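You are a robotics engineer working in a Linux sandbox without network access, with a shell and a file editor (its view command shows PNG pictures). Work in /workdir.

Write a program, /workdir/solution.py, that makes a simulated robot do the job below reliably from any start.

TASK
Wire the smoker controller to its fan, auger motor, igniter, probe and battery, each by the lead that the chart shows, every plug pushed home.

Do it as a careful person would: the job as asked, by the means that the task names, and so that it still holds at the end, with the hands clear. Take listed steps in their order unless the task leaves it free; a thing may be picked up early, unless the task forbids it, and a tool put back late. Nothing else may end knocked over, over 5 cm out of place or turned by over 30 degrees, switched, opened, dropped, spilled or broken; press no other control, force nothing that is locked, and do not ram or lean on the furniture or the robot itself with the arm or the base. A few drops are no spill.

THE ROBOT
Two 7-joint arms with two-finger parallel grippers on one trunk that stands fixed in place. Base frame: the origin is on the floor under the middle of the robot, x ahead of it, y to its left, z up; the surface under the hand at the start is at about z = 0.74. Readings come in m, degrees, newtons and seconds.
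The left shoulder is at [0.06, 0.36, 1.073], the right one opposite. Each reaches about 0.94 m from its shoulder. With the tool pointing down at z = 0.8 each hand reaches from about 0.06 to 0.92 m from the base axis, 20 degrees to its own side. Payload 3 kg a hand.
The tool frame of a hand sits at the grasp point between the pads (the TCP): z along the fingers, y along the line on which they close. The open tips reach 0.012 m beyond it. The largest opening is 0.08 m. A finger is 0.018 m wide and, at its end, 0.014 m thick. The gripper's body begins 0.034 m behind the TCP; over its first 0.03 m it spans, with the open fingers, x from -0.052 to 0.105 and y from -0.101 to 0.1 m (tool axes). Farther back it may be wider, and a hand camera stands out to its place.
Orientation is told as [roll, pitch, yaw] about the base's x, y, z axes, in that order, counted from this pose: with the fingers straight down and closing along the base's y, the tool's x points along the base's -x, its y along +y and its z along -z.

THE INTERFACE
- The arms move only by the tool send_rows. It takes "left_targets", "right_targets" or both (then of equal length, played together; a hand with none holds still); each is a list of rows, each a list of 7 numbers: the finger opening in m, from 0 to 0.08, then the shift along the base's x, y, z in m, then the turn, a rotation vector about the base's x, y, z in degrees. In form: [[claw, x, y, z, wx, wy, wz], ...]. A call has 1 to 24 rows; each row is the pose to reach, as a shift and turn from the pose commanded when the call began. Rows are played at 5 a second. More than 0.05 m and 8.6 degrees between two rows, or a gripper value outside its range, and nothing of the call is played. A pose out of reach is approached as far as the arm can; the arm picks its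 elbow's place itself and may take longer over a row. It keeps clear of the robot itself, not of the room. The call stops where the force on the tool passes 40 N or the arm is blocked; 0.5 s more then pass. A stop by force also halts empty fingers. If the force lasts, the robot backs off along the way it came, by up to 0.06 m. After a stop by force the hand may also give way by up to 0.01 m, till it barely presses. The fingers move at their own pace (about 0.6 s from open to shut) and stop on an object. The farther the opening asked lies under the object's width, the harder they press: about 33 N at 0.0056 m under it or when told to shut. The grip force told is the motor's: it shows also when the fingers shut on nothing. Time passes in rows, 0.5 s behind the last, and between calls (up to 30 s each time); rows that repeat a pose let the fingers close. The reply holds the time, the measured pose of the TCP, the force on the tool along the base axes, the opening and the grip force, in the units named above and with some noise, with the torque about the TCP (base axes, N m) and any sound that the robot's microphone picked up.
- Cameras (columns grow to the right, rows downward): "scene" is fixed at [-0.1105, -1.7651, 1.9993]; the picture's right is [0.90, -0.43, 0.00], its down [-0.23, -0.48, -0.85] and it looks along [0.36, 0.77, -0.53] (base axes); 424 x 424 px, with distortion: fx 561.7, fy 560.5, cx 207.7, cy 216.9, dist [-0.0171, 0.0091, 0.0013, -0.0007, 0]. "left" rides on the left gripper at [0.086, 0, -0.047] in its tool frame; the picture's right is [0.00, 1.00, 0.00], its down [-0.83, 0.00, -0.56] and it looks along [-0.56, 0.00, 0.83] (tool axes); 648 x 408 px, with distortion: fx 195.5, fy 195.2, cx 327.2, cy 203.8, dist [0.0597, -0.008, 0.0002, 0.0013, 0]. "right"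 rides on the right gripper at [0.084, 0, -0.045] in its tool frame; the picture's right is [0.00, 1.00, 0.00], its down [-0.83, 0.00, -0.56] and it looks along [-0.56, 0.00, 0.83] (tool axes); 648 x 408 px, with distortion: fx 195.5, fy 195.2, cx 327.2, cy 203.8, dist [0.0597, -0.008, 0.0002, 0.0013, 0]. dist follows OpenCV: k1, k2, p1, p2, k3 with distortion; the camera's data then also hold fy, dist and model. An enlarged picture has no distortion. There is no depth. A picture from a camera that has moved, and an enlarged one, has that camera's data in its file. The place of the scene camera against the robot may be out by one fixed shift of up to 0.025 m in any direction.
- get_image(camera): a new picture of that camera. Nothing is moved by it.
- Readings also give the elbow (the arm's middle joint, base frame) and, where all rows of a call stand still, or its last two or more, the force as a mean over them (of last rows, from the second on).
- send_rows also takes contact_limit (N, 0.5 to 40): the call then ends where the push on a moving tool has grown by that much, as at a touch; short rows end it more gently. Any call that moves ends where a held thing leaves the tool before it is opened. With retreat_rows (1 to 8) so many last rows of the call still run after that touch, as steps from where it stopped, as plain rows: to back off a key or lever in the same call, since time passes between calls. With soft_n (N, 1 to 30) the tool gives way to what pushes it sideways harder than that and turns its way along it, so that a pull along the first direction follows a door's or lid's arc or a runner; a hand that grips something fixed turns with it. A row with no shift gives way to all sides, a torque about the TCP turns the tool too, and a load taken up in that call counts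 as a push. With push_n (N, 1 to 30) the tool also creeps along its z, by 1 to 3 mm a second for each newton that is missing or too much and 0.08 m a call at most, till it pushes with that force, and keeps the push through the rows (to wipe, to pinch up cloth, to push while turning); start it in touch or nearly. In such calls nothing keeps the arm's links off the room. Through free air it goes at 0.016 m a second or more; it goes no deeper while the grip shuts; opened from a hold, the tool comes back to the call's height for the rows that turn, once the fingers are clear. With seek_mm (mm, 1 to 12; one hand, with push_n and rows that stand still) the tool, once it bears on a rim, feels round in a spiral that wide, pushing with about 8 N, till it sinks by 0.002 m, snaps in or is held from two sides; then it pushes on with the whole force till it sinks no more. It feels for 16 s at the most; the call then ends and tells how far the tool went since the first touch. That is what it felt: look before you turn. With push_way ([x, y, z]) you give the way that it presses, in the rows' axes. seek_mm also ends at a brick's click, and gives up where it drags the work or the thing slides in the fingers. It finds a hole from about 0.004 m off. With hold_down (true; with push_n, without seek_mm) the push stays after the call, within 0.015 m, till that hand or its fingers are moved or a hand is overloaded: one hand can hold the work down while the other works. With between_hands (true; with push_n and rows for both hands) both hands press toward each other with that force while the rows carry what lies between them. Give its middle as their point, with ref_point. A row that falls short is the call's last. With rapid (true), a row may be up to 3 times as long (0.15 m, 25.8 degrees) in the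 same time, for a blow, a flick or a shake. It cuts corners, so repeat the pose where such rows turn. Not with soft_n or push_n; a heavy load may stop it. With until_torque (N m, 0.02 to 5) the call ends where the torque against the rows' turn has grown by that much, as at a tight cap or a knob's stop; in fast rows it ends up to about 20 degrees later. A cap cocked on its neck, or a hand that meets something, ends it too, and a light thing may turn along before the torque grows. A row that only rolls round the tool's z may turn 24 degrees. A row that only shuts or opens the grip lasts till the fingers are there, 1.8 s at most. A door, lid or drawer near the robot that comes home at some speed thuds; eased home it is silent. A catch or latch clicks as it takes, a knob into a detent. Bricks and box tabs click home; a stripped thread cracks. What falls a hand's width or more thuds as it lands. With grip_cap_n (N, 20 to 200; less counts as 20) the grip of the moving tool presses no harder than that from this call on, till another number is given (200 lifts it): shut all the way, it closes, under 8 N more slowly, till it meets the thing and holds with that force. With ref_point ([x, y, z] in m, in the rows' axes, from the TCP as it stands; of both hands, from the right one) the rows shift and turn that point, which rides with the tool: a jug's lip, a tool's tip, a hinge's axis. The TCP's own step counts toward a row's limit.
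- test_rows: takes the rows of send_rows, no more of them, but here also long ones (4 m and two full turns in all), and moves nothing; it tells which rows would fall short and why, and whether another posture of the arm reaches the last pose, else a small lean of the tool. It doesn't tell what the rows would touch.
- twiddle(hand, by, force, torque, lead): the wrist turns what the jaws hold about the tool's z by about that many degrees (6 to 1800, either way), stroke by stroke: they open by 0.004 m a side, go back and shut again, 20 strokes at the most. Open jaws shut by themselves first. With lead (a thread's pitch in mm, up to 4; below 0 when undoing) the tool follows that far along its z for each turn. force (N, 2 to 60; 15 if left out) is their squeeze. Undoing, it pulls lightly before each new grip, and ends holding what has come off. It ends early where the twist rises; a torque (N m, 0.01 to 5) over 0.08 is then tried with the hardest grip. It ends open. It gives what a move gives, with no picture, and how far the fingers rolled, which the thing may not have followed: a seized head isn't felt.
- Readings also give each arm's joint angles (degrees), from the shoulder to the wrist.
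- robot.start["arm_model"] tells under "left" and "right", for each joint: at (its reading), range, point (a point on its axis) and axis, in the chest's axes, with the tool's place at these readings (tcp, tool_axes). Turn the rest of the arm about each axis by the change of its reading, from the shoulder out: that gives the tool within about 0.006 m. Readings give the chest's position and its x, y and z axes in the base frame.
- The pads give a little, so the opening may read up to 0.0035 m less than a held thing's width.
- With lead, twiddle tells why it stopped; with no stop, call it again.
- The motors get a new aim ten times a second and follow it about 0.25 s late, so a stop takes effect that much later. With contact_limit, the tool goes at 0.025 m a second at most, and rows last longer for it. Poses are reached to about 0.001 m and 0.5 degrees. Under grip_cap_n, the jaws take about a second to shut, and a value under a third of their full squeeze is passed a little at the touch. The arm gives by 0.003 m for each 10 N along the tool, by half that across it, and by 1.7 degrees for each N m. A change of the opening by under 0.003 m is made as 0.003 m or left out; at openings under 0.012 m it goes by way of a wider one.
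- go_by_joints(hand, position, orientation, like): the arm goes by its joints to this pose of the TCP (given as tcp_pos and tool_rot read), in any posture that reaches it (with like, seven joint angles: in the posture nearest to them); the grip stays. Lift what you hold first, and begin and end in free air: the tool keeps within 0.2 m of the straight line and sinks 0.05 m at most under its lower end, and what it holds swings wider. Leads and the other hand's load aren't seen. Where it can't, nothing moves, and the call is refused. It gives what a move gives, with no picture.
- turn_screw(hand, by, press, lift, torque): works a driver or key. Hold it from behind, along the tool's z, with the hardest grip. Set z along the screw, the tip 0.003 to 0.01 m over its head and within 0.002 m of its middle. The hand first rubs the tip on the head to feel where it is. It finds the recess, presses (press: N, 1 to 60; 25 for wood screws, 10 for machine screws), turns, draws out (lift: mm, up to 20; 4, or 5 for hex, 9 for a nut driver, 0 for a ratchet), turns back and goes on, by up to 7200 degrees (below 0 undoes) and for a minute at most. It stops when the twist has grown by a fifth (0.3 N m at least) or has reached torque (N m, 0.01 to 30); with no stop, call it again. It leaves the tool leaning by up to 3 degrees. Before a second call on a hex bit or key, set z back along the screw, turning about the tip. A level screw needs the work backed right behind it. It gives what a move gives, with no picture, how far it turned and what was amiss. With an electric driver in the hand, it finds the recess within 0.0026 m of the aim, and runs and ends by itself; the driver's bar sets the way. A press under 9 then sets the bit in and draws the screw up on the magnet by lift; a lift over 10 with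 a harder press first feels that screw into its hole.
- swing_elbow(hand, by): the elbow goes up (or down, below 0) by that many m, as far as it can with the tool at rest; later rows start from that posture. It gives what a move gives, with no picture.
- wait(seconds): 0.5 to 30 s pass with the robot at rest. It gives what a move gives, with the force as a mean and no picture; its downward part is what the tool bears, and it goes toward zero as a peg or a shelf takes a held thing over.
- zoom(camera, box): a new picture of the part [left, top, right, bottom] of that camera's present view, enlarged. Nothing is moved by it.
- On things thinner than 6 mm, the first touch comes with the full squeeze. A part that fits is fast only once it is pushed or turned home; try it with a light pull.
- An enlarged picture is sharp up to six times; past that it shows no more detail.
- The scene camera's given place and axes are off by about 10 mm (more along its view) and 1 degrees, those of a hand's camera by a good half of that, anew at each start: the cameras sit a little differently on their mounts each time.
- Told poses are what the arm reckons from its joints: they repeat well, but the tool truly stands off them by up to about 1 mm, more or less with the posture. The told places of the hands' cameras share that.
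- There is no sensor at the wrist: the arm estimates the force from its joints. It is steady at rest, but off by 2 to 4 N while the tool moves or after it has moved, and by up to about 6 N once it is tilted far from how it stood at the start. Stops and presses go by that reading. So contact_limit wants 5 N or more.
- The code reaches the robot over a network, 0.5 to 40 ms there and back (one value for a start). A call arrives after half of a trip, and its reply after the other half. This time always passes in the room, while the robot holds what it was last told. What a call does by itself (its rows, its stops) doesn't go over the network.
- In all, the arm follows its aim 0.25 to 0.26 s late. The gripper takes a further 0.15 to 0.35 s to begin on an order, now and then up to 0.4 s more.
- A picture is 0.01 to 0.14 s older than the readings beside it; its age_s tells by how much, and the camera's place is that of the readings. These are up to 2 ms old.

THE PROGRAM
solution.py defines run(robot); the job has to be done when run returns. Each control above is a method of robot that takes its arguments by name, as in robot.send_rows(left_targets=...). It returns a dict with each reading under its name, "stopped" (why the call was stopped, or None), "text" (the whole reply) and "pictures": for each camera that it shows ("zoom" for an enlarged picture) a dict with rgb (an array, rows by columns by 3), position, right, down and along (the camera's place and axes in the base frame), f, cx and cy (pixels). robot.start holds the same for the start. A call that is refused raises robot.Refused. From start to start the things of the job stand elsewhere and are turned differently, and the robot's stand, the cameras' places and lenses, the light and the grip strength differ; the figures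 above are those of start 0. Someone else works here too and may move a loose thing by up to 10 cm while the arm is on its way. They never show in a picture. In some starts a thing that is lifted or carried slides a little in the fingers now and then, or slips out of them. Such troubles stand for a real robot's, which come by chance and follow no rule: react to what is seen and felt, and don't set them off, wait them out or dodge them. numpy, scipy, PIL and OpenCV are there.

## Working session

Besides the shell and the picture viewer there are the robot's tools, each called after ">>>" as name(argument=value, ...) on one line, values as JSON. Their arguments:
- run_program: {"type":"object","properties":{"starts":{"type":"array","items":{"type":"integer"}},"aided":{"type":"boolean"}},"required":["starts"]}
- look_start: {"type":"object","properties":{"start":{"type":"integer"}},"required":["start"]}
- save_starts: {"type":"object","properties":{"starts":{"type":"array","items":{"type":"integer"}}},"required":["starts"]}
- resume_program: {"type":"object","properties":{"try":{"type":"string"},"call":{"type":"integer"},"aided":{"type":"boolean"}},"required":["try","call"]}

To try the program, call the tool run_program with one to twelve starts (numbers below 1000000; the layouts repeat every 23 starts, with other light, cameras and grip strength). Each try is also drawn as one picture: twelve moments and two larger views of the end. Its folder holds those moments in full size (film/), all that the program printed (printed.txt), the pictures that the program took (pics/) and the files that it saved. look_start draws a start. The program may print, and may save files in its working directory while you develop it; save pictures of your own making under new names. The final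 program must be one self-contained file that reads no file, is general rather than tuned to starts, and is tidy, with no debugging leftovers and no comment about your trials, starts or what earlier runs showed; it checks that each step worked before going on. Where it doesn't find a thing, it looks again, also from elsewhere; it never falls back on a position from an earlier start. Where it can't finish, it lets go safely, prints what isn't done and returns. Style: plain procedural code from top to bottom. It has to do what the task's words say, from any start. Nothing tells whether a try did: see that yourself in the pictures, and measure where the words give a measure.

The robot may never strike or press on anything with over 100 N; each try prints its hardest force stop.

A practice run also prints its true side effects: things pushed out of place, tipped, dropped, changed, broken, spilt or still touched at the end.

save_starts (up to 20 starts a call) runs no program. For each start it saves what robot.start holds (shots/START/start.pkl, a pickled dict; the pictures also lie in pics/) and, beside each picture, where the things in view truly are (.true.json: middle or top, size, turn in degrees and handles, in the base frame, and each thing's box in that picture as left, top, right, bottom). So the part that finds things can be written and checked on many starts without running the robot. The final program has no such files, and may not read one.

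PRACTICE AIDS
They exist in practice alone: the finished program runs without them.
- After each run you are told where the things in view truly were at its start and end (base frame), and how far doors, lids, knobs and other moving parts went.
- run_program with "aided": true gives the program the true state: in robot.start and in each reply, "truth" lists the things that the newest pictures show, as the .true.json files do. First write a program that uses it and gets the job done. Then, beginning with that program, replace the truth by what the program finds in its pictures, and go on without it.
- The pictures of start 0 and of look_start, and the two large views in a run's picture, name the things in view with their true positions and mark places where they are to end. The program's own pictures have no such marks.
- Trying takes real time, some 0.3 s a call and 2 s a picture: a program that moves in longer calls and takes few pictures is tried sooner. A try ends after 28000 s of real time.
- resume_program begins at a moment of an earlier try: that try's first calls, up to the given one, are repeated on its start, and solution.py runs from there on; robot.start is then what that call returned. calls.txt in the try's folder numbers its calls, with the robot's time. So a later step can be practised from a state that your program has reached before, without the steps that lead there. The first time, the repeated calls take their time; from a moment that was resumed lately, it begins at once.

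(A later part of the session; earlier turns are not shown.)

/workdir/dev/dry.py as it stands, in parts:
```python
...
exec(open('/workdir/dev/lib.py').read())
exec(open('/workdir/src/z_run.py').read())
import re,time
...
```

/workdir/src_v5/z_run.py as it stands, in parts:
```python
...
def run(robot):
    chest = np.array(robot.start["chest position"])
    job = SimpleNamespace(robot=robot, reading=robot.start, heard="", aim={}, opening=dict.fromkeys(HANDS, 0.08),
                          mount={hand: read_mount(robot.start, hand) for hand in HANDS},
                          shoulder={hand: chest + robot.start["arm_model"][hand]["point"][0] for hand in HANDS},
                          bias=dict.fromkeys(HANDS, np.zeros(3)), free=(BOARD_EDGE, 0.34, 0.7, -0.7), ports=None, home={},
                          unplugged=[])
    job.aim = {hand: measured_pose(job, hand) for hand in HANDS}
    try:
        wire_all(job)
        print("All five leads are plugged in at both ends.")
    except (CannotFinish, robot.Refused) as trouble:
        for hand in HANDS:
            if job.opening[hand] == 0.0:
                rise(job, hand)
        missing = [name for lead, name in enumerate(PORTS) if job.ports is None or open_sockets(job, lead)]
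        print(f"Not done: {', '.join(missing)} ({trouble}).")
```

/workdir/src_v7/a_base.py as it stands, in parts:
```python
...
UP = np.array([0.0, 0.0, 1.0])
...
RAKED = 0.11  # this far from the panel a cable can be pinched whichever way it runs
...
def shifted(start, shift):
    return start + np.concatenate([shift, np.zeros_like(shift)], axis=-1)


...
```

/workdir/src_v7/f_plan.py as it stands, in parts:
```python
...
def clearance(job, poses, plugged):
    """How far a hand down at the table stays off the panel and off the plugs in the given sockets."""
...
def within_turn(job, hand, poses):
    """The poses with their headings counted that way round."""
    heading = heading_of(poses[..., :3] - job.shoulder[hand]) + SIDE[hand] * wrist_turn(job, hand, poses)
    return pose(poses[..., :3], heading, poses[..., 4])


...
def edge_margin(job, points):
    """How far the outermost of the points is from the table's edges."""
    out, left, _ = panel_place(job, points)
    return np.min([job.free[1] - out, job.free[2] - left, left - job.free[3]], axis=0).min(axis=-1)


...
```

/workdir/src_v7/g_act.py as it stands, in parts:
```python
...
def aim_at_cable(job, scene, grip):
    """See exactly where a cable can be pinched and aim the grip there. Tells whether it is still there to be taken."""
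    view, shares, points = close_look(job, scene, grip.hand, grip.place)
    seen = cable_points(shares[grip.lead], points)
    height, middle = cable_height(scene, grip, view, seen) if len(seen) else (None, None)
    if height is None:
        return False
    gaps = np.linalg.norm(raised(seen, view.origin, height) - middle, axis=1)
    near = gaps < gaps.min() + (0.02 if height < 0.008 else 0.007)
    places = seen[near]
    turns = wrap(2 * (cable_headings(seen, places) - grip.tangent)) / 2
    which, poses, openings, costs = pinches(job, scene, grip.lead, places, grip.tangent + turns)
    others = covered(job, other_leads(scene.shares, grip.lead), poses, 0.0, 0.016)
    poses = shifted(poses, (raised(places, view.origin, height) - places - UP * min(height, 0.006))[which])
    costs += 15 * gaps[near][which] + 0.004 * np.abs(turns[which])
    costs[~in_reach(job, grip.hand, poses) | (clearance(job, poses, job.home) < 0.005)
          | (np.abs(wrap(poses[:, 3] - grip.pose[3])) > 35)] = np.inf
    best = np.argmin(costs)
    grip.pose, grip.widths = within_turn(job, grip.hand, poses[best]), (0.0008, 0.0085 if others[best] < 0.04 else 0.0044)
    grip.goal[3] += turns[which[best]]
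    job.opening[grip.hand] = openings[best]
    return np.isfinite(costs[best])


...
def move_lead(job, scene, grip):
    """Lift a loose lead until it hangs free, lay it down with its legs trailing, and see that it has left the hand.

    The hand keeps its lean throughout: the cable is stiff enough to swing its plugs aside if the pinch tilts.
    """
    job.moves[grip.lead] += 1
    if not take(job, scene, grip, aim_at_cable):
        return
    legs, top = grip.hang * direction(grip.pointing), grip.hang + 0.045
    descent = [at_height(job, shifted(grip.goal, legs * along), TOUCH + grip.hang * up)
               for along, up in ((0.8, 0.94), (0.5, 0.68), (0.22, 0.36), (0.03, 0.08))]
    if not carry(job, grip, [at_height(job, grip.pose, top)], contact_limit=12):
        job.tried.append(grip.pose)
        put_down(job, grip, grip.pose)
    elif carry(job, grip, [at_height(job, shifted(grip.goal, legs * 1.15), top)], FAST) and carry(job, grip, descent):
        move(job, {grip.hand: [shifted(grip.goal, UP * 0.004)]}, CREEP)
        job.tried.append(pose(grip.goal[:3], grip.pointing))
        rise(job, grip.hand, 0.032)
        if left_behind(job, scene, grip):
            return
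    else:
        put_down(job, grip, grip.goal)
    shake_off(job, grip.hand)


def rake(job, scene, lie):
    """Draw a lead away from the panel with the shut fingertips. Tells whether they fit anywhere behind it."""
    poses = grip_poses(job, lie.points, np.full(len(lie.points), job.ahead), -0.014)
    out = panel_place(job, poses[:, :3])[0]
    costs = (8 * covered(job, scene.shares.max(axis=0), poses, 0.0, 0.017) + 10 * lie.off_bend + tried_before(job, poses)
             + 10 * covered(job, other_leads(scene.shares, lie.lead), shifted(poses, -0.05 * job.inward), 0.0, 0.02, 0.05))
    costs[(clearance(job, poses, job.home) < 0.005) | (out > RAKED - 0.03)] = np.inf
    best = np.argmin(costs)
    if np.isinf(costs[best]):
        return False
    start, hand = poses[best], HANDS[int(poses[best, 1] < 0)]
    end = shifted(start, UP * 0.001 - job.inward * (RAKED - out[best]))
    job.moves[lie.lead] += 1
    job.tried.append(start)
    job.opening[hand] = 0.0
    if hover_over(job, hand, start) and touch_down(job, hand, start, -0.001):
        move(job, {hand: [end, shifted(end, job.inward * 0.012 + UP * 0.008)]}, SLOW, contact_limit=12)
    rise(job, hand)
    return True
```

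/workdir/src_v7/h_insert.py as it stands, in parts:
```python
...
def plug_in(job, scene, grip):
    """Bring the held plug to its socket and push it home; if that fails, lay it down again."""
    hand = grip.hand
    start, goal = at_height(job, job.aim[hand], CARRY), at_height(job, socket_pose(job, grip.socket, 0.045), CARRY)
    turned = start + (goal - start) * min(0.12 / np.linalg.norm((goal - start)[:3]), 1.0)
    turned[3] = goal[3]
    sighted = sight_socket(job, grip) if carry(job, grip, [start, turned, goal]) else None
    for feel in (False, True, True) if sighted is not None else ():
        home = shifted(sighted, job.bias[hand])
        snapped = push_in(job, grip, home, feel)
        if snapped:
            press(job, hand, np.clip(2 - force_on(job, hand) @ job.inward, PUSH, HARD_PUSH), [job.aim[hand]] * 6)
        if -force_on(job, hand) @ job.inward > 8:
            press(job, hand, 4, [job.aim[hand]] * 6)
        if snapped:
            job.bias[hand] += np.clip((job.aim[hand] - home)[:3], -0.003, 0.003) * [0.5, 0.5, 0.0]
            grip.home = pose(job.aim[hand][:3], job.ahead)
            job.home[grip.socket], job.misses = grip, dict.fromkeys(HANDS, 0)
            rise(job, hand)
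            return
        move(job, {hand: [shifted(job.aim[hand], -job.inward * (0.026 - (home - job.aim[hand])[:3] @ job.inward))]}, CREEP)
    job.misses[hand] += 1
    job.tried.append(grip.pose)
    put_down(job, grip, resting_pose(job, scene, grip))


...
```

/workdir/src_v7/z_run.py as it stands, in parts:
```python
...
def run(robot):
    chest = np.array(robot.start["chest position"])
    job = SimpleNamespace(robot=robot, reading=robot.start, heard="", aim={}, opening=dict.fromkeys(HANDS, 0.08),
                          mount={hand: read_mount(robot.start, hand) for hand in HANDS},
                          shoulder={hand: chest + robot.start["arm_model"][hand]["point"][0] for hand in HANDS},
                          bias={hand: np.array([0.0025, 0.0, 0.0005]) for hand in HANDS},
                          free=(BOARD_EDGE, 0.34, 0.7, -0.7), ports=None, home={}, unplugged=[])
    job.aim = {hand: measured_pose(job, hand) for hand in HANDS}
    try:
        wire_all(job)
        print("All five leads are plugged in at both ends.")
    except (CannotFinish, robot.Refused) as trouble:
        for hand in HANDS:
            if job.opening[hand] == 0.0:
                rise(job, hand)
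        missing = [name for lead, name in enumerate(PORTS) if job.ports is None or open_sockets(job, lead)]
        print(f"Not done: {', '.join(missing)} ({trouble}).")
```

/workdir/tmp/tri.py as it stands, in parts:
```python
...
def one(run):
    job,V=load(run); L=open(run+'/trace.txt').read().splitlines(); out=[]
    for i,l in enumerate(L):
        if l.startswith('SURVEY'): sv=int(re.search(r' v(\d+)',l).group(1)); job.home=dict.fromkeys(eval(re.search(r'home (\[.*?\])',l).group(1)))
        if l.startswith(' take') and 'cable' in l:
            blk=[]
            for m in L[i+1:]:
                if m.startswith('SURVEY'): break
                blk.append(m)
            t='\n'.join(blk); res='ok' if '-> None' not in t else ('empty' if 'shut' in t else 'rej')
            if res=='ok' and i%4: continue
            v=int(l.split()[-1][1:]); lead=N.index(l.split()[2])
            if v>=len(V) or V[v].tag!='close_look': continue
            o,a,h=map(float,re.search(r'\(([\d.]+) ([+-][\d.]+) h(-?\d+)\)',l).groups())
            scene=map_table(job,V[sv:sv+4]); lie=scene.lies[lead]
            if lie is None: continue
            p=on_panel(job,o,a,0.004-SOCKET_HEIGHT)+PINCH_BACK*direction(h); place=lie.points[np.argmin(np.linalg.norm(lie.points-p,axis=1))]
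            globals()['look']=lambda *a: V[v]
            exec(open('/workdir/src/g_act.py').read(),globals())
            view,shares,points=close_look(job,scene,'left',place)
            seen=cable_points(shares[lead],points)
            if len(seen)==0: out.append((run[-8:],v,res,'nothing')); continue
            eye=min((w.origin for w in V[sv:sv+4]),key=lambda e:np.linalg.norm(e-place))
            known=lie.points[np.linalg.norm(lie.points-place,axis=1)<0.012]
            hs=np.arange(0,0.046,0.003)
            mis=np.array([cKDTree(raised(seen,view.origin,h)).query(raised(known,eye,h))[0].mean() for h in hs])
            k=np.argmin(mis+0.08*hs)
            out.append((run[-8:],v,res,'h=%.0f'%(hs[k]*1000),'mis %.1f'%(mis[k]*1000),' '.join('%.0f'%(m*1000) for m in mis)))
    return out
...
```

View /workdir/tmp/m.png

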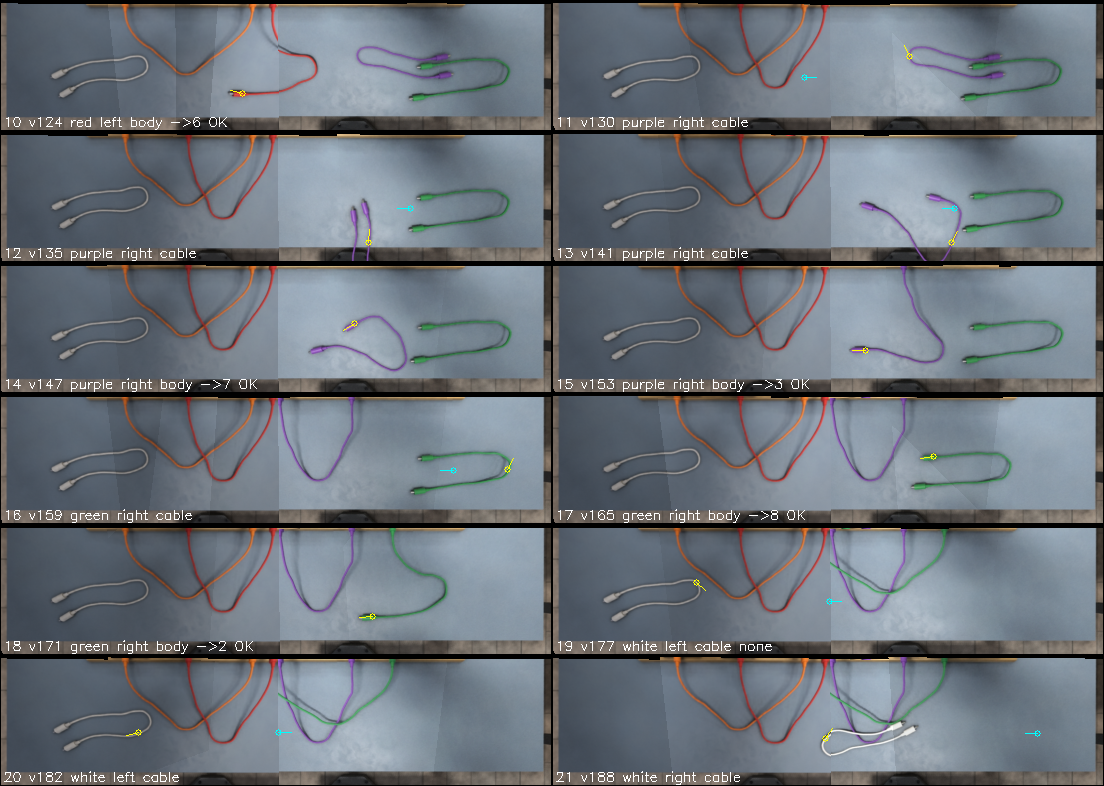

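```bash
cd /workdir && python3 - <<'EOF'
p='src/g_act.py'; s=open(p).read()
s=s.replace('''    costs[(clearance(job, poses, job.home) < 0.005) | (out > RAKED - 0.03)] = np.inf
''','''    costs[(clearance(job, poses, job.home) < 0.005) | (out > RAKED - 0.03)
          | (edge_margin(job, lie.points) - (RAKED - out) < 0.06)] = np.inf
''')
s=s.replace('''    """Draw a lead away from the panel with the shut fingertips. Tells whether they fit anywhere behind it."""''','''    """Draw a lead away from the panel with the shut fingertips. Tells whether there was room for that."""''')
s=s.replace('''    grip.pose, grip.widths = within_turn(job, grip.hand, poses[best]), (0.0008, 0.0085 if others[best] < 0.04 else 0.0044)
''','''    grip.pose = within_turn(job, grip.hand, poses[best])
    grip.widths = (0.00145 if job.moves[grip.lead] < 3 else 0.0008, 0.0085 if others[best] < 0.04 else 0.0044)
''')
s=s.replace('''        return
    legs, top = grip.hang''','''        return
    grip.widths = (0.0002, 0.01)
    legs, top = grip.hang''')
open(p,'w').write(s)
p='src/h_insert.py'; s=open(p).read()
s=s.replace('''        home = shifted(sighted, job.bias[hand])
''','''        home = shifted(sighted, job.bias[hand] + job.inward * 0.0025 + UP * 0.0005)
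''').replace("np.clip((job.aim[hand] - home)[:3], -0.003, 0.003) * [0.5, 0.5, 0.0]","np.clip((job.aim[hand] - home)[:3] + UP * 0.0005, -0.002, 0.002) / 2")
open(p,'w').write(s)
p='src/z_run.py'; s=open(p).read()
s=s.replace("np.array([0.0025, 0.0, 0.0005])","np.zeros(3)")
open(p,'w').write(s)
EOF
python3 dev/dry.py 032_start177 "[4,5,6]"; python3 dev/dry.py 032_start188 "[2]"; python3 dev/dry.py 032_start161 "[0,1,2]"; python3 dev/dry.py 030_start170 "[0,3]"; python3 dev/seq.py 032_start161 0 8 2.4 0.66 -0.66
```

```text
4 o [2, 2, 2, 1, 2] dinf  lift o l (0.078 -0.216 h11) -> (0.175 +0.474 h-90) hand 84 c2.87  2.2s
5 o [2, 2, 2, 1, 2] d18.26  lift o l (0.126 -0.225 h24) -> (0.175 -0.050 h90) hand -85 c1.95  2.1s
6 o [2, 2, 2, 1, 2] d5.76  lift o l (0.136 -0.231 h29) -> (0.175 -0.050 h90) hand -78 c1.95  2.1s
2 o [2, 2, 2, 2, 2] d10.41  rake l (0.036 +0.070 h-0)  1.6s
0 o [2, 2, 2, 2, 2] dinf  rake r (0.044 -0.172 h0)  1.3s
1 o [2, 2, 2, 2, 2] dinf  lift g r (0.196 +0.213 h-30) -> (0.173 -0.541 h75) hand -18 c1.22  1.9s
2 o [2, 2, 2, 2, 2] dinf  lift r l (0.262 +0.186 h77) -> (0.159 +0.558 h-75) hand -70 c4.20  1.8s
0 o [2, 2, 2, 2, 2] d16.14  rake l (0.046 -0.058 h-0)  2.0s
3 o [2, 2, 2, 2, 2] d15.65  rake r (0.080 -0.140 h-0)  1.9s
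21 surveys
```

View /workdir/tmp/m.png

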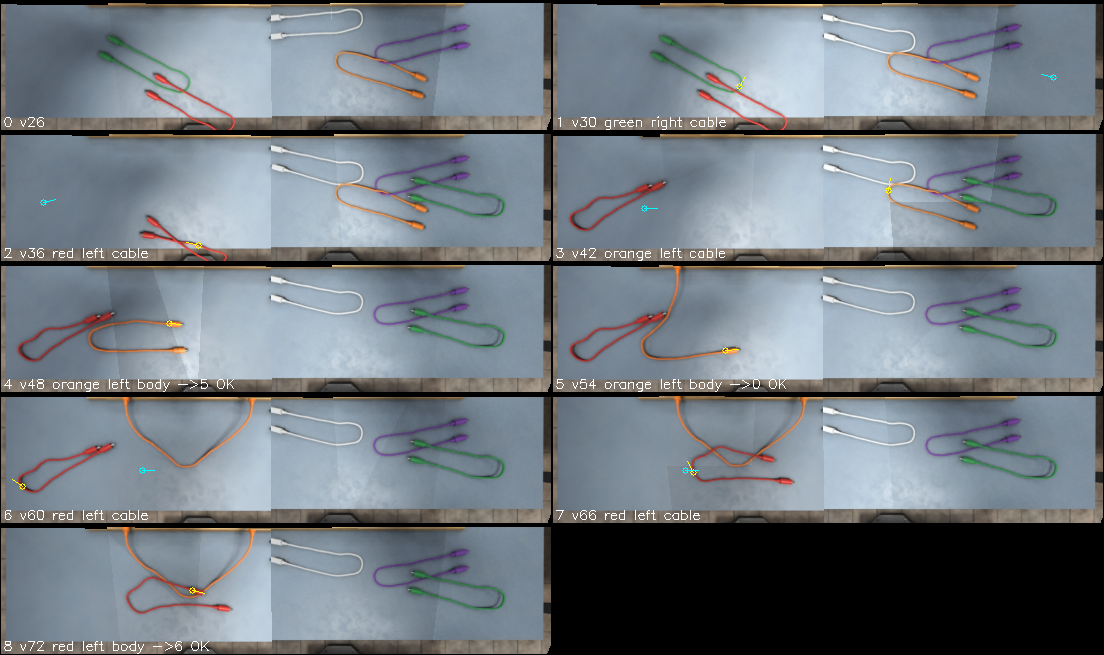

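```bash
cd /workdir; ls; wc -l src/*.py; cat src/a_base.py
```

```text
__pycache__
dev
pics
runs
shots
solution.py
src
src_v1
src_v2
src_v3
src_v4
src_v5
src_v6
src_v7
start0
tmp
  256 src/a_base.py
  149 src/b_panel.py
   95 src/c_chart.py
  187 src/d_table.py
  283 src/f_plan.py
  210 src/g_act.py
  102 src/h_insert.py
   91 src/z_run.py
 1373 total
"""Wire the smoker controller to its five devices with the leads that the chart names."""

from itertools import combinations, product
from types import SimpleNamespace

import cv2
import numpy as np
from scipy import ndimage, sparse
from scipy.optimize import least_squares, linear_sum_assignment
from scipy.sparse.csgraph import connected_components, dijkstra
from scipy.spatial import cKDTree
from scipy.spatial.transform import Rotation

PORTS = ("FAN", "AUGER", "IGNITER", "PROBE", "POWER")
HANDS = ("left", "right")
SIDE = {"left": 1.0, "right": -1.0}
UP = np.array([0.0, 0.0, 1.0])
TOOL_DOWN = np.diag([-1.0, 1.0, -1.0])
POSTURE = [0.0, 15.0, 0.0, 115.0, 0.0, 70.0, 0.0]  # joint angles with the elbow up and the wrist unwound
REACH = 0.795  # from shoulder to wrist
ROW_TURN = 8.3
FAST, STEADY, SLOW, CREEP = 0.045, 0.025, 0.012, 0.005  # m for each row
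PUSH, HARD_PUSH = 23.0, 27.0  # N on a plug

# Sizes of the things, in m.
TABLE_GUESS = 0.74
SOCKET_HEIGHT = 0.046
SOCKET_PITCH = 0.042
HOLE_RADIUS, RING_RADIUS = 0.0033, 0.0083
BOARD_EDGE = 0.012
PLUG_RADIUS, PLUG_LENGTH = 0.0065, 0.0265
PIN_SHORT = 0.006  # a plug that stops farther than this from home has missed the hole
LEG = 0.225  # from a plug's middle to the bend halfway along its lead

# How a plug is held: the lean of the hand, and the TCP's place behind and above the plug's middle.
LEAN = 24.0
GRIP_BACK, GRIP_UP = 0.011, 0.0085
PLUG_OPENING = 0.022
PINCH_BACK = -0.002
PINCH_SKEWS = np.array([0.0, -12.0, 12.0, -24.0, 24.0, -36.0, 36.0])
READY = 0.175  # this far from the panel a hand fits beside a plug, and the table's edge is not too near
RAKED = 0.11  # this far from the panel a cable can be pinched whichever way it runs
# Heights of the TCP over the table: with the fingertips on it, while carrying, and clear of everything.
TOUCH, CARRY, HOVER = 0.015, 0.085, 0.18


class CannotFinish(Exception):
    """The job cannot be taken any further."""


# ---------------------------------------------------------------- geometry

def unit(v):
    return v / np.linalg.norm(v, axis=-1, keepdims=True)


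def wrap(degrees):
    return (degrees + 180.0) % 360.0 - 180.0


def direction(heading, tilt=0.0):
    h, t = np.broadcast_arrays(np.radians(heading), np.radians(tilt))
    return np.stack([np.cos(h) * np.cos(t), np.sin(h) * np.cos(t), np.sin(t)], axis=-1)


def heading_of(v):
    return np.degrees(np.arctan2(v[..., 1], v[..., 0]))


def tool_axes(heading, lean, roll=0.0):
    """Fingers down, leaning towards the heading, the camera on the side facing away from it."""
    angles = np.stack(np.broadcast_arrays(heading, roll, -lean), axis=-1)
    return Rotation.from_euler("ZXY", angles, degrees=True).as_matrix() @ TOOL_DOWN


def pose(position, heading, lean=LEAN, roll=0.0):
    """One pose, or an array of them, as position, heading, lean and roll."""
    return np.stack(np.broadcast_arrays(*np.transpose(position), heading, lean, roll), axis=-1).astype(float)


def shifted(start, shift):
    return start + np.concatenate([shift, np.zeros_like(shift)], axis=-1)


def turn_between(start, end):
    return Rotation.from_matrix(end @ start.T).as_rotvec(degrees=True)


# ---------------------------------------------------------------- moving

def listen(job, reply):
    """Keep the sounds that a reply of the robot tells of."""
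    job.heard += " ".join(line for line in reply["text"].splitlines() if line.startswith("heard"))
    return reply


def measured_pose(job, hand):
    """Position, heading, lean and roll of a tool; the heading is counted on past half a turn."""
    turn = Rotation.from_euler("xyz", job.reading[hand + "_tool_rot"], degrees=True)
    heading, roll, pitch = turn.as_euler("ZXY", degrees=True)
    known = job.aim[hand][3] if hand in job.aim else 0.0
    return pose(job.reading[hand + "_tcp_pos"], known + wrap(heading - known), -pitch, roll)


def force_on(job, hand):
    return np.array(job.reading[hand + "_wrist_force"])


def steps_through(start, waypoints, speed):
    """Poses through the waypoints, no farther apart than a row may be."""
    steps = []
    for end in waypoints:
        turn = np.linalg.norm(end[3:] - start[3:]) * 1.03
        count = max(np.linalg.norm(end[:3] - start[:3]) / speed, turn / ROW_TURN, 1.0)
        count = int(np.ceil(count - 1e-6))
        steps += [start + (end - start) * (k + 1) / count for k in range(count)]
        start = end
    return steps


def rows_for(start, steps, opening):
    axes = tool_axes(*start[3:])
    return [[float(opening), *(step[:3] - start[:3]).tolist(),
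             *turn_between(axes, tool_axes(*step[3:])).tolist()] for step in steps]


def play(job, steps, **options):
    """Send one call's worth of poses for each named hand. Tells whether nothing stopped them."""
    rows = {hand + "_targets": rows_for(job.aim[hand], poses, job.opening[hand]) for hand, poses in steps.items()}
    job.reading = listen(job, job.robot.send_rows(**rows, **options))
    stopped = job.reading["stopped"]
    job.aim.update({hand: measured_pose(job, hand) if stopped else poses[-1] for hand, poses in steps.items()})
    return not stopped


def move(job, paths, speed=FAST, settle=0, **options):
    """Take each named hand through its waypoints, all at once. Tells whether they arrived."""
    steps = {hand: steps_through(job.aim[hand], path, speed) for hand, path in paths.items()}
    count = max(len(s) for s in steps.values()) + settle
    steps = {hand: s + [s[-1]] * (count - len(s)) for hand, s in steps.items()}
    for first in range(0, count, 24):
        arrived = play(job, {hand: s[first:first + 24] for hand, s in steps.items()}, **options)
        for hand in HANDS:
            now = measured_pose(job, hand)
            gap = np.abs(now - job.aim[hand])
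            if (gap[:3].max() > 0.004 or gap[3:].max() > 2.0) and np.linalg.norm(force_on(job, hand)) < 8:
                job.aim[hand] = now
                arrived = arrived and hand not in paths
        if not arrived:
            return False
    return True


def unwind(job, hand, goal):
    """Take an arm to a high pose by its joints, which brings it back to its usual posture."""
    move(job, {hand: [shifted(job.aim[hand], UP * max(goal[2] - job.aim[hand][2], 0.0))]})
    turn = Rotation.from_matrix(tool_axes(*goal[3:]) @ TOOL_DOWN).as_euler("xyz", degrees=True)
    try:
        job.reading = listen(job, job.robot.go_by_joints(hand=hand, position=goal[:3].tolist(),
                                                         orientation=turn.tolist(), like=POSTURE))
    except job.robot.Refused:
        return
    job.aim[hand] = goal
    job.aim[hand] = measured_pose(job, hand)


def set_fingers(job, hand, opening):
    """Open or shut the fingers where the hand stands, and tell how far apart they end."""
    job.opening[hand] = opening
    play(job, {hand: [job.aim[hand]] * 2})
    return job.reading[hand + "_width"]


# ---------------------------------------------------------------- cameras

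def camera_axes(picture):
    return Rotation.from_matrix(np.column_stack([picture[k] for k in ("right", "down", "along")])).as_matrix()


def read_mount(start, hand):
    """The told place of a hand's camera in its tool frame, and its lens."""
    picture = start["pictures"][hand]
    tool = Rotation.from_euler("xyz", start[hand + "_tool_rot"], degrees=True).as_matrix() @ TOOL_DOWN
    return SimpleNamespace(origin=tool.T @ (np.array(picture["position"]) - start[hand + "_tcp_pos"]),
                           axes=tool.T @ camera_axes(picture), lens=picture, error=np.zeros(6))


def place_camera(view, error):
    """Set a view's camera to its told place, corrected by the error of the mount."""
    view.origin = view.told_origin + view.told_axes @ error[:3]
    view.axes = view.told_axes @ Rotation.from_rotvec(error[3:]).as_matrix()


def zoom_box(job, hand, points):
    """The part of a hand camera's present picture that holds the points."""
    mount, now = job.mount[hand], measured_pose(job, hand)
    lens, tool = mount.lens, tool_axes(*now[3:])
    camera = SimpleNamespace(told_origin=now[:3] + tool @ mount.origin, told_axes=tool @ mount.axes)
    place_camera(camera, mount.error)
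    seen = (points - camera.origin) @ camera.axes
    flat = seen[:, :2] / np.maximum(seen[:, 2:], 0.01)
    square = np.minimum((flat ** 2).sum(axis=1, keepdims=True), 4.0)
    k1, k2 = lens.get("dist", (0.0, 0.0))[:2]
    pixels = flat * (1 + k1 * square + k2 * square ** 2) * lens["f"] + [lens["cx"], lens["cy"]]
    size = np.array(lens["rgb"].shape[1::-1])
    low = np.clip(np.floor(pixels.min(axis=0)), 0, size - 40)
    high = np.clip(np.ceil(pixels.max(axis=0)), low + 40, size)
    return [int(v) for v in (*low, *high)]


def look(job, hand, points):
    """An enlarged picture of the points from a hand's camera."""
    picture = listen(job, job.robot.zoom(camera=hand, box=zoom_box(job, hand, points)))["pictures"]["zoom"]
    view = SimpleNamespace(hand=hand, rgb=np.asarray(picture["rgb"]), focal=picture["f"],
                           centre=np.array([picture["cx"], picture["cy"]]) - 0.5,
                           told_origin=np.array(picture["position"]), told_axes=camera_axes(picture))
    place_camera(view, job.mount[hand].error)
    return view


def corners(middle, *halves):
    """The corners of the box that reaches from the middle by each half edge, both ways."""
    points = np.array([middle], float)
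    for half in halves:
        points = np.vstack([points - half, points + half])
    return points


def project(view, points):
    seen = (points - view.origin) @ view.axes
    return seen[..., :2] / np.maximum(seen[..., 2:], 1e-3) * view.focal + view.centre


def rays(view, pixels):
    flat = (np.asarray(pixels, float) - view.centre) / view.focal
    return unit(np.concatenate([flat, np.ones_like(flat[..., :1])], axis=-1) @ view.axes.T)


def on_plane(view, pixels, point, normal):
    way = rays(view, pixels)
    return view.origin + way * ((point - view.origin) @ normal / (way @ normal))[..., None]


def resample(view, points, image=None):
    """What a view shows at a grid of points, and where it shows anything."""
    image = view.rgb if image is None else image
    pixels = project(view, points).astype(np.float32)
    inside = ((pixels >= 0) & (pixels <= np.array(image.shape[1::-1]) - 1)).all(axis=-1)
    return cv2.remap(image, pixels[..., 0], pixels[..., 1], cv2.INTER_LINEAR,
                     borderMode=cv2.BORDER_REPLICATE), inside


def grid(corner, across, down, width, height):
    return corner + np.arange(width)[None, :, None] * across + np.arange(height)[:, None, None] * down
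```

```bash
cd /workdir; cat src/f_plan.py src/z_run.py
```

```text
# ---------------------------------------------------------------- where a hand can go and grip

def hand_points():
    """Points on the outside of a hand, in its tool frame: body, block, camera and fingertips."""
    body = [(x, y, -0.034) for x in (-0.022, 0.022) for y in np.linspace(-0.102, 0.102, 11)]
    wider = [(x, y, -0.06) for x in (-0.032, 0.032) for y in (-0.102, 0.102)]
    block = [(-0.053, y, -0.046) for y in (-0.016, 0.016)]
    camera = [(x, y, z) for x, z in ((0.088, -0.04), (0.106, -0.06)) for y in (-0.024, 0.0, 0.024)]
    tips = [(x, y, 0.012) for x in (-0.009, 0.009) for y in (-0.034, 0.0, 0.034)]
    return np.array(body + wider + block + camera + tips)


def clearance(job, poses, plugged):
    """How far a hand down at the table stays off the panel and off the plugs in the given sockets."""
    points = poses[:, None, :3] + hand_points() @ tool_axes(*poses[:, 3:].T).transpose(0, 2, 1)
    out, left, up = panel_place(job, points)
    sockets = panel_place(job, job.sockets)[1]
    wall = np.where(up < -0.028, BOARD_EDGE, 0.0)
    for socket in plugged:
        wall[(np.abs(left - sockets[socket]) < 0.022) & (up < 0.018)] = 0.045
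    wall[(left > sockets.max() + 0.13) | (left < sockets.min() - 0.13)] = -1.0
    return (out - wall).min(axis=1)


def wrist_turn(job, hand, poses):
    """How far poses head outwards from the line of the arm, counted the way round that the wrist can turn."""
    return wrap(SIDE[hand] * (poses[..., 3] - heading_of(poses[..., :3] - job.shoulder[hand])) + 28) - 28


def within_turn(job, hand, poses):
    """The poses with their headings counted that way round."""
    heading = heading_of(poses[..., :3] - job.shoulder[hand]) + SIDE[hand] * wrist_turn(job, hand, poses)
    return pose(poses[..., :3], heading, poses[..., 4])


def arm_line(job, hand, poses):
    """The way from the shoulder to the wrist."""
    return poses[..., :3] - 0.207 * tool_axes(*poses[..., 3:].T)[..., 2] - job.shoulder[hand]


def in_reach(job, hand, poses, most_turn=105):
    turn = wrist_turn(job, hand, poses)
    return (np.linalg.norm(arm_line(job, hand, poses), axis=-1) < REACH) & (turn > -175) & (turn < most_turn)


def grip_poses(job, middles, headings, back=GRIP_BACK):
    """Poses with the fingertips on the table, so far behind each of the middles."""
    places = np.atleast_2d(middles - np.asarray(back)[..., None] * direction(headings))
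    return pose(np.c_[places[:, :2], np.full(len(places), job.table + TOUCH)], headings)


def socket_pose(job, socket, out):
    """The pose that holds a plug in line with a socket, so far short of home."""
    return pose(job.sockets[socket] - job.inward * (PLUG_LENGTH / 2 + GRIP_BACK + out) + UP * GRIP_UP, job.ahead)


def hands_for(job, socket):
    """The hands that can push a plug into a socket."""
    return [hand for hand in HANDS if in_reach(job, hand, socket_pose(job, socket, -0.01))]


def covered(job, image, poses, inner, outer, length=0.008):
    """The share of two strips, one on each side of each pose, that a map shows as covered, added up."""
    along, across = (values.ravel() for values in np.meshgrid(np.linspace(-length, length, 5), np.linspace(inner, outer, 7)))
    ahead, aside = direction(poses[:, 3, None]), direction(poses[:, 3, None] + 90)
    return sum(map_value(job, image, poses[:, None, :3] + along[:, None] * ahead + side * across[:, None] * aside).mean(axis=1)
               for side in (-1, 1))


def clutter(job, scene, lead, poses, opening):
    """About how many cables would come under the fingers, or between them beside the lead; a plug counts for more."""
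    things = scene.shares.max(axis=0)
    things += 2 * cv2.morphologyEx(things, cv2.MORPH_OPEN, cv2.getStructuringElement(cv2.MORPH_ELLIPSE, (9, 9)))
    return 4 * (covered(job, things, poses, opening / 2, opening / 2 + 0.015)
                + covered(job, other_leads(scene.shares, lead), poses, 0.0, opening / 2))


def tried_before(job, poses):
    """How often a pose close to each of these has been tried for the present lead."""
    tried = np.reshape(job.tried, (-1, 1, 6))
    return ((np.linalg.norm(poses[:, :2] - tried[..., :2], axis=2) < 0.018)
            & (np.abs(wrap(poses[:, 3] - tried[..., 3])) < 40)).sum(axis=0)


def plug_grips(job, scene, plug, socket, room=0.006):
    """The ways to take a plug to a socket, with what speaks against each. Fingers that shut askew turn it straight."""
    grips = []
    for skew in (0, -12, 12, -24, 24):
        poses = grip_poses(job, plug.middle - 0.006 * direction(plug.heading), plug.heading + skew, GRIP_BACK - 0.006)
        opening = PLUG_OPENING + 0.0003 * abs(skew)
        cables = clutter(job, scene, plug.lead, poses, opening + 0.002)[0]
        if clearance(job, poses, job.home)[0] < room or cables > 2.2:
            continue
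        cost = 1.5 * cables + 0.6 * tried_before(job, poses)[0] + 0.0005 * skew ** 2
        grips += [SimpleNamespace(hand=hand, lead=plug.lead, socket=socket, place=plug.middle, opening=opening,
                                  pose=within_turn(job, hand, poses[0]), widths=(0.0095, 0.0145),
                                  cost=cost + 0.1 * (SIDE[hand] * poses[0, 1] < 0) + 0.3 * job.misses[hand]
                                  + 0.02 * max(wrist_turn(job, hand, poses[0]) - 100, 0))
                  for hand in hands_for(job, socket) if in_reach(job, hand, poses, 130)[0]]
    return grips


def pinches(job, scene, lead, places, tangents):
    """The ways to pinch a cable at places where it runs along the tangents, with what speaks against each."""
    which = np.repeat(np.arange(len(places)), len(PINCH_SKEWS))
    skews = np.tile(PINCH_SKEWS, len(places))
    poses = grip_poses(job, places[which], tangents[which] + skews, PINCH_BACK)
    own = cv2.blur(scene.shares[lead], (5, 5))
    own /= max(np.percentile(map_value(job, own, places), 70), 0.2)
    openings = np.array([0.02, 0.034])
    costs = np.array([2 * clutter(job, scene, lead, poses, opening) + 20 * (opening - 0.02)
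                      + 1.2 * covered(job, own, poses, 0.004, opening / 2) for opening in openings])
    rest = 0.8 * tried_before(job, poses) + 0.5 * np.maximum(1 - map_value(job, own, places[which]), 0) + 0.0007 * skews ** 2
    rest[clearance(job, poses, job.home) < 0.005] = np.inf
    return which, poses, openings[costs.argmin(axis=0)], costs.min(axis=0) + rest


def pinchable(job, lie):
    """Whether the panel leaves room for a hand to pinch a lead near its bend."""
    places = lie.points[lie.off_bend < 0.03]
    turns = wrap(2 * (cable_headings(lie.points, places) - job.ahead)) / 2
    poses = grip_poses(job, places, job.ahead + turns - np.clip(turns, -24, 24), PINCH_BACK)
    return len(places) > 0 and clearance(job, poses, job.home).max() > 0.005


def cable_grips(job, scene, lie, off_bend):
    """For each hand and either way round, the best pinch along a lead's cable, about so far from its bend."""
    usable = np.flatnonzero(lie.from_plug > 0.035)[::2]
    if len(usable) == 0:
        return []
    inwards = job.ahead + wrap(2 * (cable_headings(lie.points, lie.points[usable]) - job.ahead)) / 2
    grips = []
    for tangents, extra in ((inwards, 0.0), (inwards + 180, 0.2)):
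        which, poses, openings, costs = pinches(job, scene, lie.lead, lie.points[usable], tangents)
        costs += 14 * np.abs(lie.off_bend[usable[which]] - off_bend) + extra
        for hand in HANDS:
            possible = np.where(in_reach(job, hand, poses), costs + 0.2 * (SIDE[hand] * poses[:, 1] < 0), np.inf)
            best = np.argmin(possible)
            point = usable[which[best]]
            if np.isfinite(possible[best]):
                grips.append(SimpleNamespace(hand=hand, lead=lie.lead, place=lie.points[point], tangent=tangents[which[best]],
                                             pose=within_turn(job, hand, poses[best]), opening=openings[best],
                                             cost=possible[best], hang=LEG + max(LEG - lie.from_plug[point], 0.0)))
    return grips


# ---------------------------------------------------------------- where a lead is to lie

def edge_margin(job, points):
    """How far the outermost of the points is from the table's edges."""
    out, left, _ = panel_place(job, points)
    return np.min([job.free[1] - out, job.free[2] - left, left - job.free[3]], axis=0).min(axis=-1)


def in_front_of(job, lead, points):
    """From zero to one, how much points lie where a lead is to hang between its sockets."""
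    left = panel_place(job, points)[1]
    first, last = np.sort(panel_place(job, job.sockets[job.ports[lead]])[1])
    return np.clip(np.minimum(left - first, last - left) / 0.02 + 2, 0, 1)


def socket_on(job, lead, side):
    """The left or the right one of a lead's sockets."""
    return max(job.ports[lead], key=lambda socket: side * job.sockets[socket] @ job.left)


def taking_costs(job, scene, lead, middles, headings, socket):
    """What speaks against a plug lying so, if it is to be taken to a socket next."""
    poses = grip_poses(job, middles, headings)
    reached = np.any([in_reach(job, hand, shifted(poses, -0.02 * SIDE[hand] * job.left), 140)
                      for hand in hands_for(job, socket)], axis=0)
    others = cv2.blur(other_leads(scene.shares, lead), (9, 9))
    return (2.5 * ~reached + 5 * covered(job, others, poses, 0.0, 0.035, 0.03)
            + 60 * np.maximum(0.02 - clearance(job, poses, job.home), 0))


def ready_costs(job, scene, lead, bends, pointings):
    """What speaks against a lead lying so just before it is wired: its first socket should face its middle."""
    costs = 40 * np.maximum(READY - panel_place(job, bends)[0], 0) + 0.06 * np.abs(np.abs(wrap(pointings - job.ahead)) - 90)
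    for side in (-1, 1):
        mine = np.sign(direction(pointings) @ job.left) == side
        first = socket_on(job, lead, -side)
        costs[mine] += (12 * np.maximum(np.abs((bends[mine] - job.sockets[first]) @ job.left + 0.12 * side) - 0.025, 0)
                        + 1.2 * job.unplugged.count(first))
        for leg in (-1, 1):
            middles = bends[mine] + 0.21 * direction(pointings[mine]) + 0.022 * leg * direction(pointings[mine] + 90)
            costs[mine] += 0.7 * taking_costs(job, scene, lead, middles, pointings[mine], socket_on(job, lead, leg))
    return costs


def waiting_costs(job, lead, points):
    """What speaks against a lead's points lying so while the leads before it are wired."""
    costs = 0.6 * np.abs((points.mean(axis=1) - job.sockets[job.ports[lead]].mean(axis=0)) @ job.left)
    for earlier in range(len(PORTS)):
        inside = in_front_of(job, earlier, points)
        near = np.linalg.norm(job.sockets[job.ports[earlier]] - points[:, :1], axis=2).min(axis=1) < 0.16
        costs += (6 if earlier == job.lead else 0.8 * (earlier < lead)) * (inside.mean(axis=1) + 0.3 * (inside[:, 0] + near))
    return costs


def plan_laying(job, scene, grip):
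    """Add to a grip on a loose lead where to lay that lead down, and what speaks against that."""
    lie, present = scene.lies[grip.lead], grip.lead == job.lead
    out, aside, pointings = (values.ravel() for values in np.meshgrid(
        np.arange(READY + 0.015, 0.06, -0.015), np.arange(job.free[3] + 0.04, job.free[2] - 0.04, 0.02),
        job.ahead + np.outer([-1, 1], np.arange(60, 121, 15))))
    bends = on_panel(job, out, aside, -SOCKET_HEIGHT)
    along = np.r_[0, np.repeat(np.linspace(0.02, grip.hang, 8), 2)][:, None]
    across = np.r_[0, np.tile([-0.022, 0.022], 8)][:, None]
    points = bends[:, None] + along * direction(pointings)[:, None] + across * direction(pointings + 90)[:, None]
    crowd = other_leads(scene.shares, grip.lead) + (0 if present else 2 * scene.shares[job.lead])
    others = map_value(job, cv2.GaussianBlur(crowd, (0, 0), 12), points)
    costs = (np.clip((0.075 - edge_margin(job, points)) / 0.025, 0, 5) ** 2 + 3 * others[:, 0]
             + (8 if present else 14) * others.mean(axis=1)
             + np.clip((0.05 - panel_place(job, points)[0].min(axis=1)) / 0.02, 0, 3) ** 2)
    for other in scene.lies:
        if other and other is not lie:
            costs += np.clip(2.5 - np.linalg.norm(points - other.bend, axis=2).min(axis=1) / 0.02, 0, 1.5)
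    costs += ready_costs(job, scene, grip.lead, bends, pointings) if present else waiting_costs(job, grip.lead, points)
    poses = grip_poses(job, bends, grip.tangent + pointings - heading_of(lie.middle - grip.place), PINCH_BACK)
    starts = shifted(poses, 1.15 * grip.hang * direction(pointings))
    allowed = in_reach(job, grip.hand, poses) & in_reach(job, grip.hand, starts) & (clearance(job, poses, job.home) > 0.02)
    costs += 0.002 * np.abs(within_turn(job, grip.hand, poses)[:, 3] - grip.pose[3])
    costs += 0.4 * tried_before(job, pose(bends, pointings))
    best = np.argmin(np.where(allowed, costs, np.inf))
    grip.goal, grip.pointing = within_turn(job, grip.hand, poses[best]), pointings[best]
    grip.cost += costs[best] if allowed[best] else np.inf
    return grip


def lifting_grip(job, scene, lie):
    """The best way to move a loose lead: by its bend, where it cannot hook on to anything. None if there is none."""
    off_bend = (0.0, 0.0, 0.03, 0.015)[job.moves[lie.lead] % 4] if lie.lead == job.lead else 0.0
    grips = [plan_laying(job, scene, grip) for grip in cable_grips(job, scene, lie, off_bend)]
    return min((grip for grip in grips if np.isfinite(grip.cost)), key=lambda grip: grip.cost, default=None)


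def legs_meet(lie, plugs):
    """Whether the two legs of a lead touch or cross between its plugs and its bend."""
    span = np.mean([plug.middle for plug in plugs], axis=0) - lie.bend
    along, across = ((lie.points - lie.bend) @ direction(heading_of(span) + turn) for turn in (0, 90))
    slices = [across[np.abs(along - place) < 0.004] for place in np.arange(0.04, np.linalg.norm(span) - 0.035, 0.008)]
    return any(len(part) and np.ptp(part) < 0.011 for part in slices)


def plugging_grip(job, scene):
    """The best way to take the present lead's next plug to its socket, or None.

    A lead stays free of loops if it lies along the panel, the plug nearer to the panel goes first, into the socket
    on the side of the bend, and each plug is turned to the panel the short way.
    """
    plugs, sockets, lie = scene.plugs[job.lead], open_sockets(job, job.lead), scene.lies[job.lead]
    if len(plugs) < len(sockets) or (len(sockets) == 2 and lie is None):
        return None
    if len(sockets) == 1:
        plug, socket, misfit = plugs[0], sockets[0], 0.0
        side = 1 if socket == socket_on(job, job.lead, 1) else -1
    else:
        pointing = heading_of(plugs[0].middle + plugs[1].middle - 2 * lie.bend)
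        side = 1 if direction(pointing) @ job.left > 0 else -1
        plug = max(plugs, key=lambda plug: plug.middle @ direction(pointing - 90 * side))
        socket = socket_on(job, job.lead, -side)
        misfit = (20 * max(abs((job.sockets[socket] - lie.bend) @ job.left * side - 0.12) - 0.05, 0)
                  + 20 * max(0.15 - panel_place(job, lie.bend)[0], 0)
                  + 0.04 * max(abs(wrap(pointing - job.ahead - 90 * side)) - 15, 0) + 1.6 * legs_meet(lie, plugs)
                  + 1.0 * any(other and other is not lie and lies_on(job, scene, other, lie) for other in scene.lies))
    grips = [grip for grip in plug_grips(job, scene, plug, socket) if -45 < (grip.pose[3] - job.ahead) * side < 170]
    for grip in grips:
        grip.cost += misfit
    return min(grips, key=lambda grip: grip.cost, default=None)


def resting_pose(job, scene, grip):
    """A free place, close to where a plug was taken, to lay it down again."""
    out, left = (values.ravel() for values in np.meshgrid(np.arange(-0.03, 0.016, 0.015), np.arange(-0.03, 0.031, 0.015)))
    middles = on_panel(job, READY + out, panel_place(job, grip.place)[1] + left, -SOCKET_HEIGHT)
    headings = np.full(len(middles), grip.pose[3])
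    poses = grip_poses(job, middles, headings)
    costs = (taking_costs(job, scene, grip.lead, middles, headings, grip.socket)
             + 4 * np.linalg.norm(middles - grip.place, axis=1) + 100 * ~in_reach(job, grip.hand, poses))
    return poses[np.argmin(costs)]


# ---------------------------------------------------------------- the job

def in_the_way(job, lie):
    """Whether the present lead, once plugged in, would hang over a loose one or keep the hand from its bend."""
    return (in_front_of(job, job.lead, lie.points).mean() + in_front_of(job, job.lead, lie.bend) > 0.2
            or np.linalg.norm(job.sockets[job.ports[job.lead]] - lie.bend, axis=1).min() < 0.15)


def make_room(job, scene):
    """Move one loose lead that is tight against the panel, in the way or about to fall. Tells whether there was one."""
    present, loose = scene.lies[job.lead], [lie for lie in scene.lies if lie]
    if any(job.moves[lie.lead] < 3 and not pinchable(job, lie) and rake(job, scene, lie) for lie in loose):
        return True
    above = {lie.lead: [other.lead for other in loose if other is not lie and lies_on(job, scene, other, lie)] for lie in loose}
    wanted = {lie.lead for lie in loose if lie is not present and edge_margin(job, lie.points) < 0.005}
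    if present:
        wanted |= set(above[job.lead]) | {lie.lead for lie in loose if lie is not present and in_the_way(job, lie)}
    wanted = {lead for lead in wanted if job.moves[lead] < 4}
    wanted |= {upper for lead in wanted for upper in above[lead] if job.moves[upper] < 2}
    grips = [grip for grip in (lifting_grip(job, scene, scene.lies[lead]) for lead in wanted) if grip]
    if grips:
        move_lead(job, scene, min(grips, key=lambda grip: grip.cost + 2.5 * len(above[grip.lead]) + job.moves[grip.lead]))
    return bool(grips)


def advance(job, scene, idle):
    """Plug in one end of the present lead, or else work towards that. Tells whether there was anything to do."""
    grip, lie = plugging_grip(job, scene), scene.lies[job.lead]
    plugged = [socket for socket in job.ports[job.lead] if socket in job.home]
    limit = 3.5 - 0.7 * sum(job.misses.values()) if plugged else 1.0 + 0.5 * job.moves[job.lead] + idle
    if grip and grip.cost < limit:
        if take(job, scene, grip, aim_at_plug):
            plug_in(job, scene, grip)
    elif plugged and idle:
        unplug(job, scene, plugged[0])
    else:
        grip = lie and lifting_grip(job, scene, lie)
        if not grip:
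            return False
        move_lead(job, scene, grip)
    return True


def wire(job, lead):
    """Connect one port of the controller to its device."""
    job.lead, job.tried, job.moves, job.misses = lead, [], [0] * len(PORTS), dict.fromkeys(HANDS, 0)
    idle = 0
    for _ in range(40):
        scene = map_table(job, look_at_table(job, idle))
        idle = 0 if make_room(job, scene) or advance(job, scene, idle) else idle + 1
        if "pop" in job.heard:
            check_sockets(job)
        if not open_sockets(job, lead):
            return
        if idle > 5:
            break
    raise CannotFinish(f"the {PORTS[lead]} lead could not be plugged in")


def wire_all(job):
    """Find the sockets, read labels and chart, and wire the ports in their order until no socket is open."""
    find_controller(job)
    job.ports = read_labels(job, calibrate(job))
    job.colours = read_chart(job)
    measure_table(job, look_at_table(job))
    for _ in range(3 * len(PORTS)):
        wire(job, next(lead for lead in range(len(PORTS)) if open_sockets(job, lead)))
        if len(job.home) == len(job.sockets):
            check_sockets(job)
        if len(job.home) == len(job.sockets):
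            return
    raise CannotFinish("plugs keep coming out")


def run(robot):
    chest = np.array(robot.start["chest position"])
    job = SimpleNamespace(robot=robot, reading=robot.start, heard="", aim={}, opening=dict.fromkeys(HANDS, 0.08),
                          mount={hand: read_mount(robot.start, hand) for hand in HANDS},
                          shoulder={hand: chest + robot.start["arm_model"][hand]["point"][0] for hand in HANDS},
                          bias={hand: np.zeros(3) for hand in HANDS},
                          free=(BOARD_EDGE, 0.34, 0.7, -0.7), ports=None, home={}, unplugged=[])
    job.aim = {hand: measured_pose(job, hand) for hand in HANDS}
    try:
        wire_all(job)
        print("All five leads are plugged in at both ends.")
    except (CannotFinish, robot.Refused) as trouble:
        for hand in HANDS:
            if job.opening[hand] == 0.0:
                rise(job, hand)
        missing = [name for lead, name in enumerate(PORTS) if job.ports is None or open_sockets(job, lead)]
        print(f"Not done: {', '.join(missing)} ({trouble}).")
```

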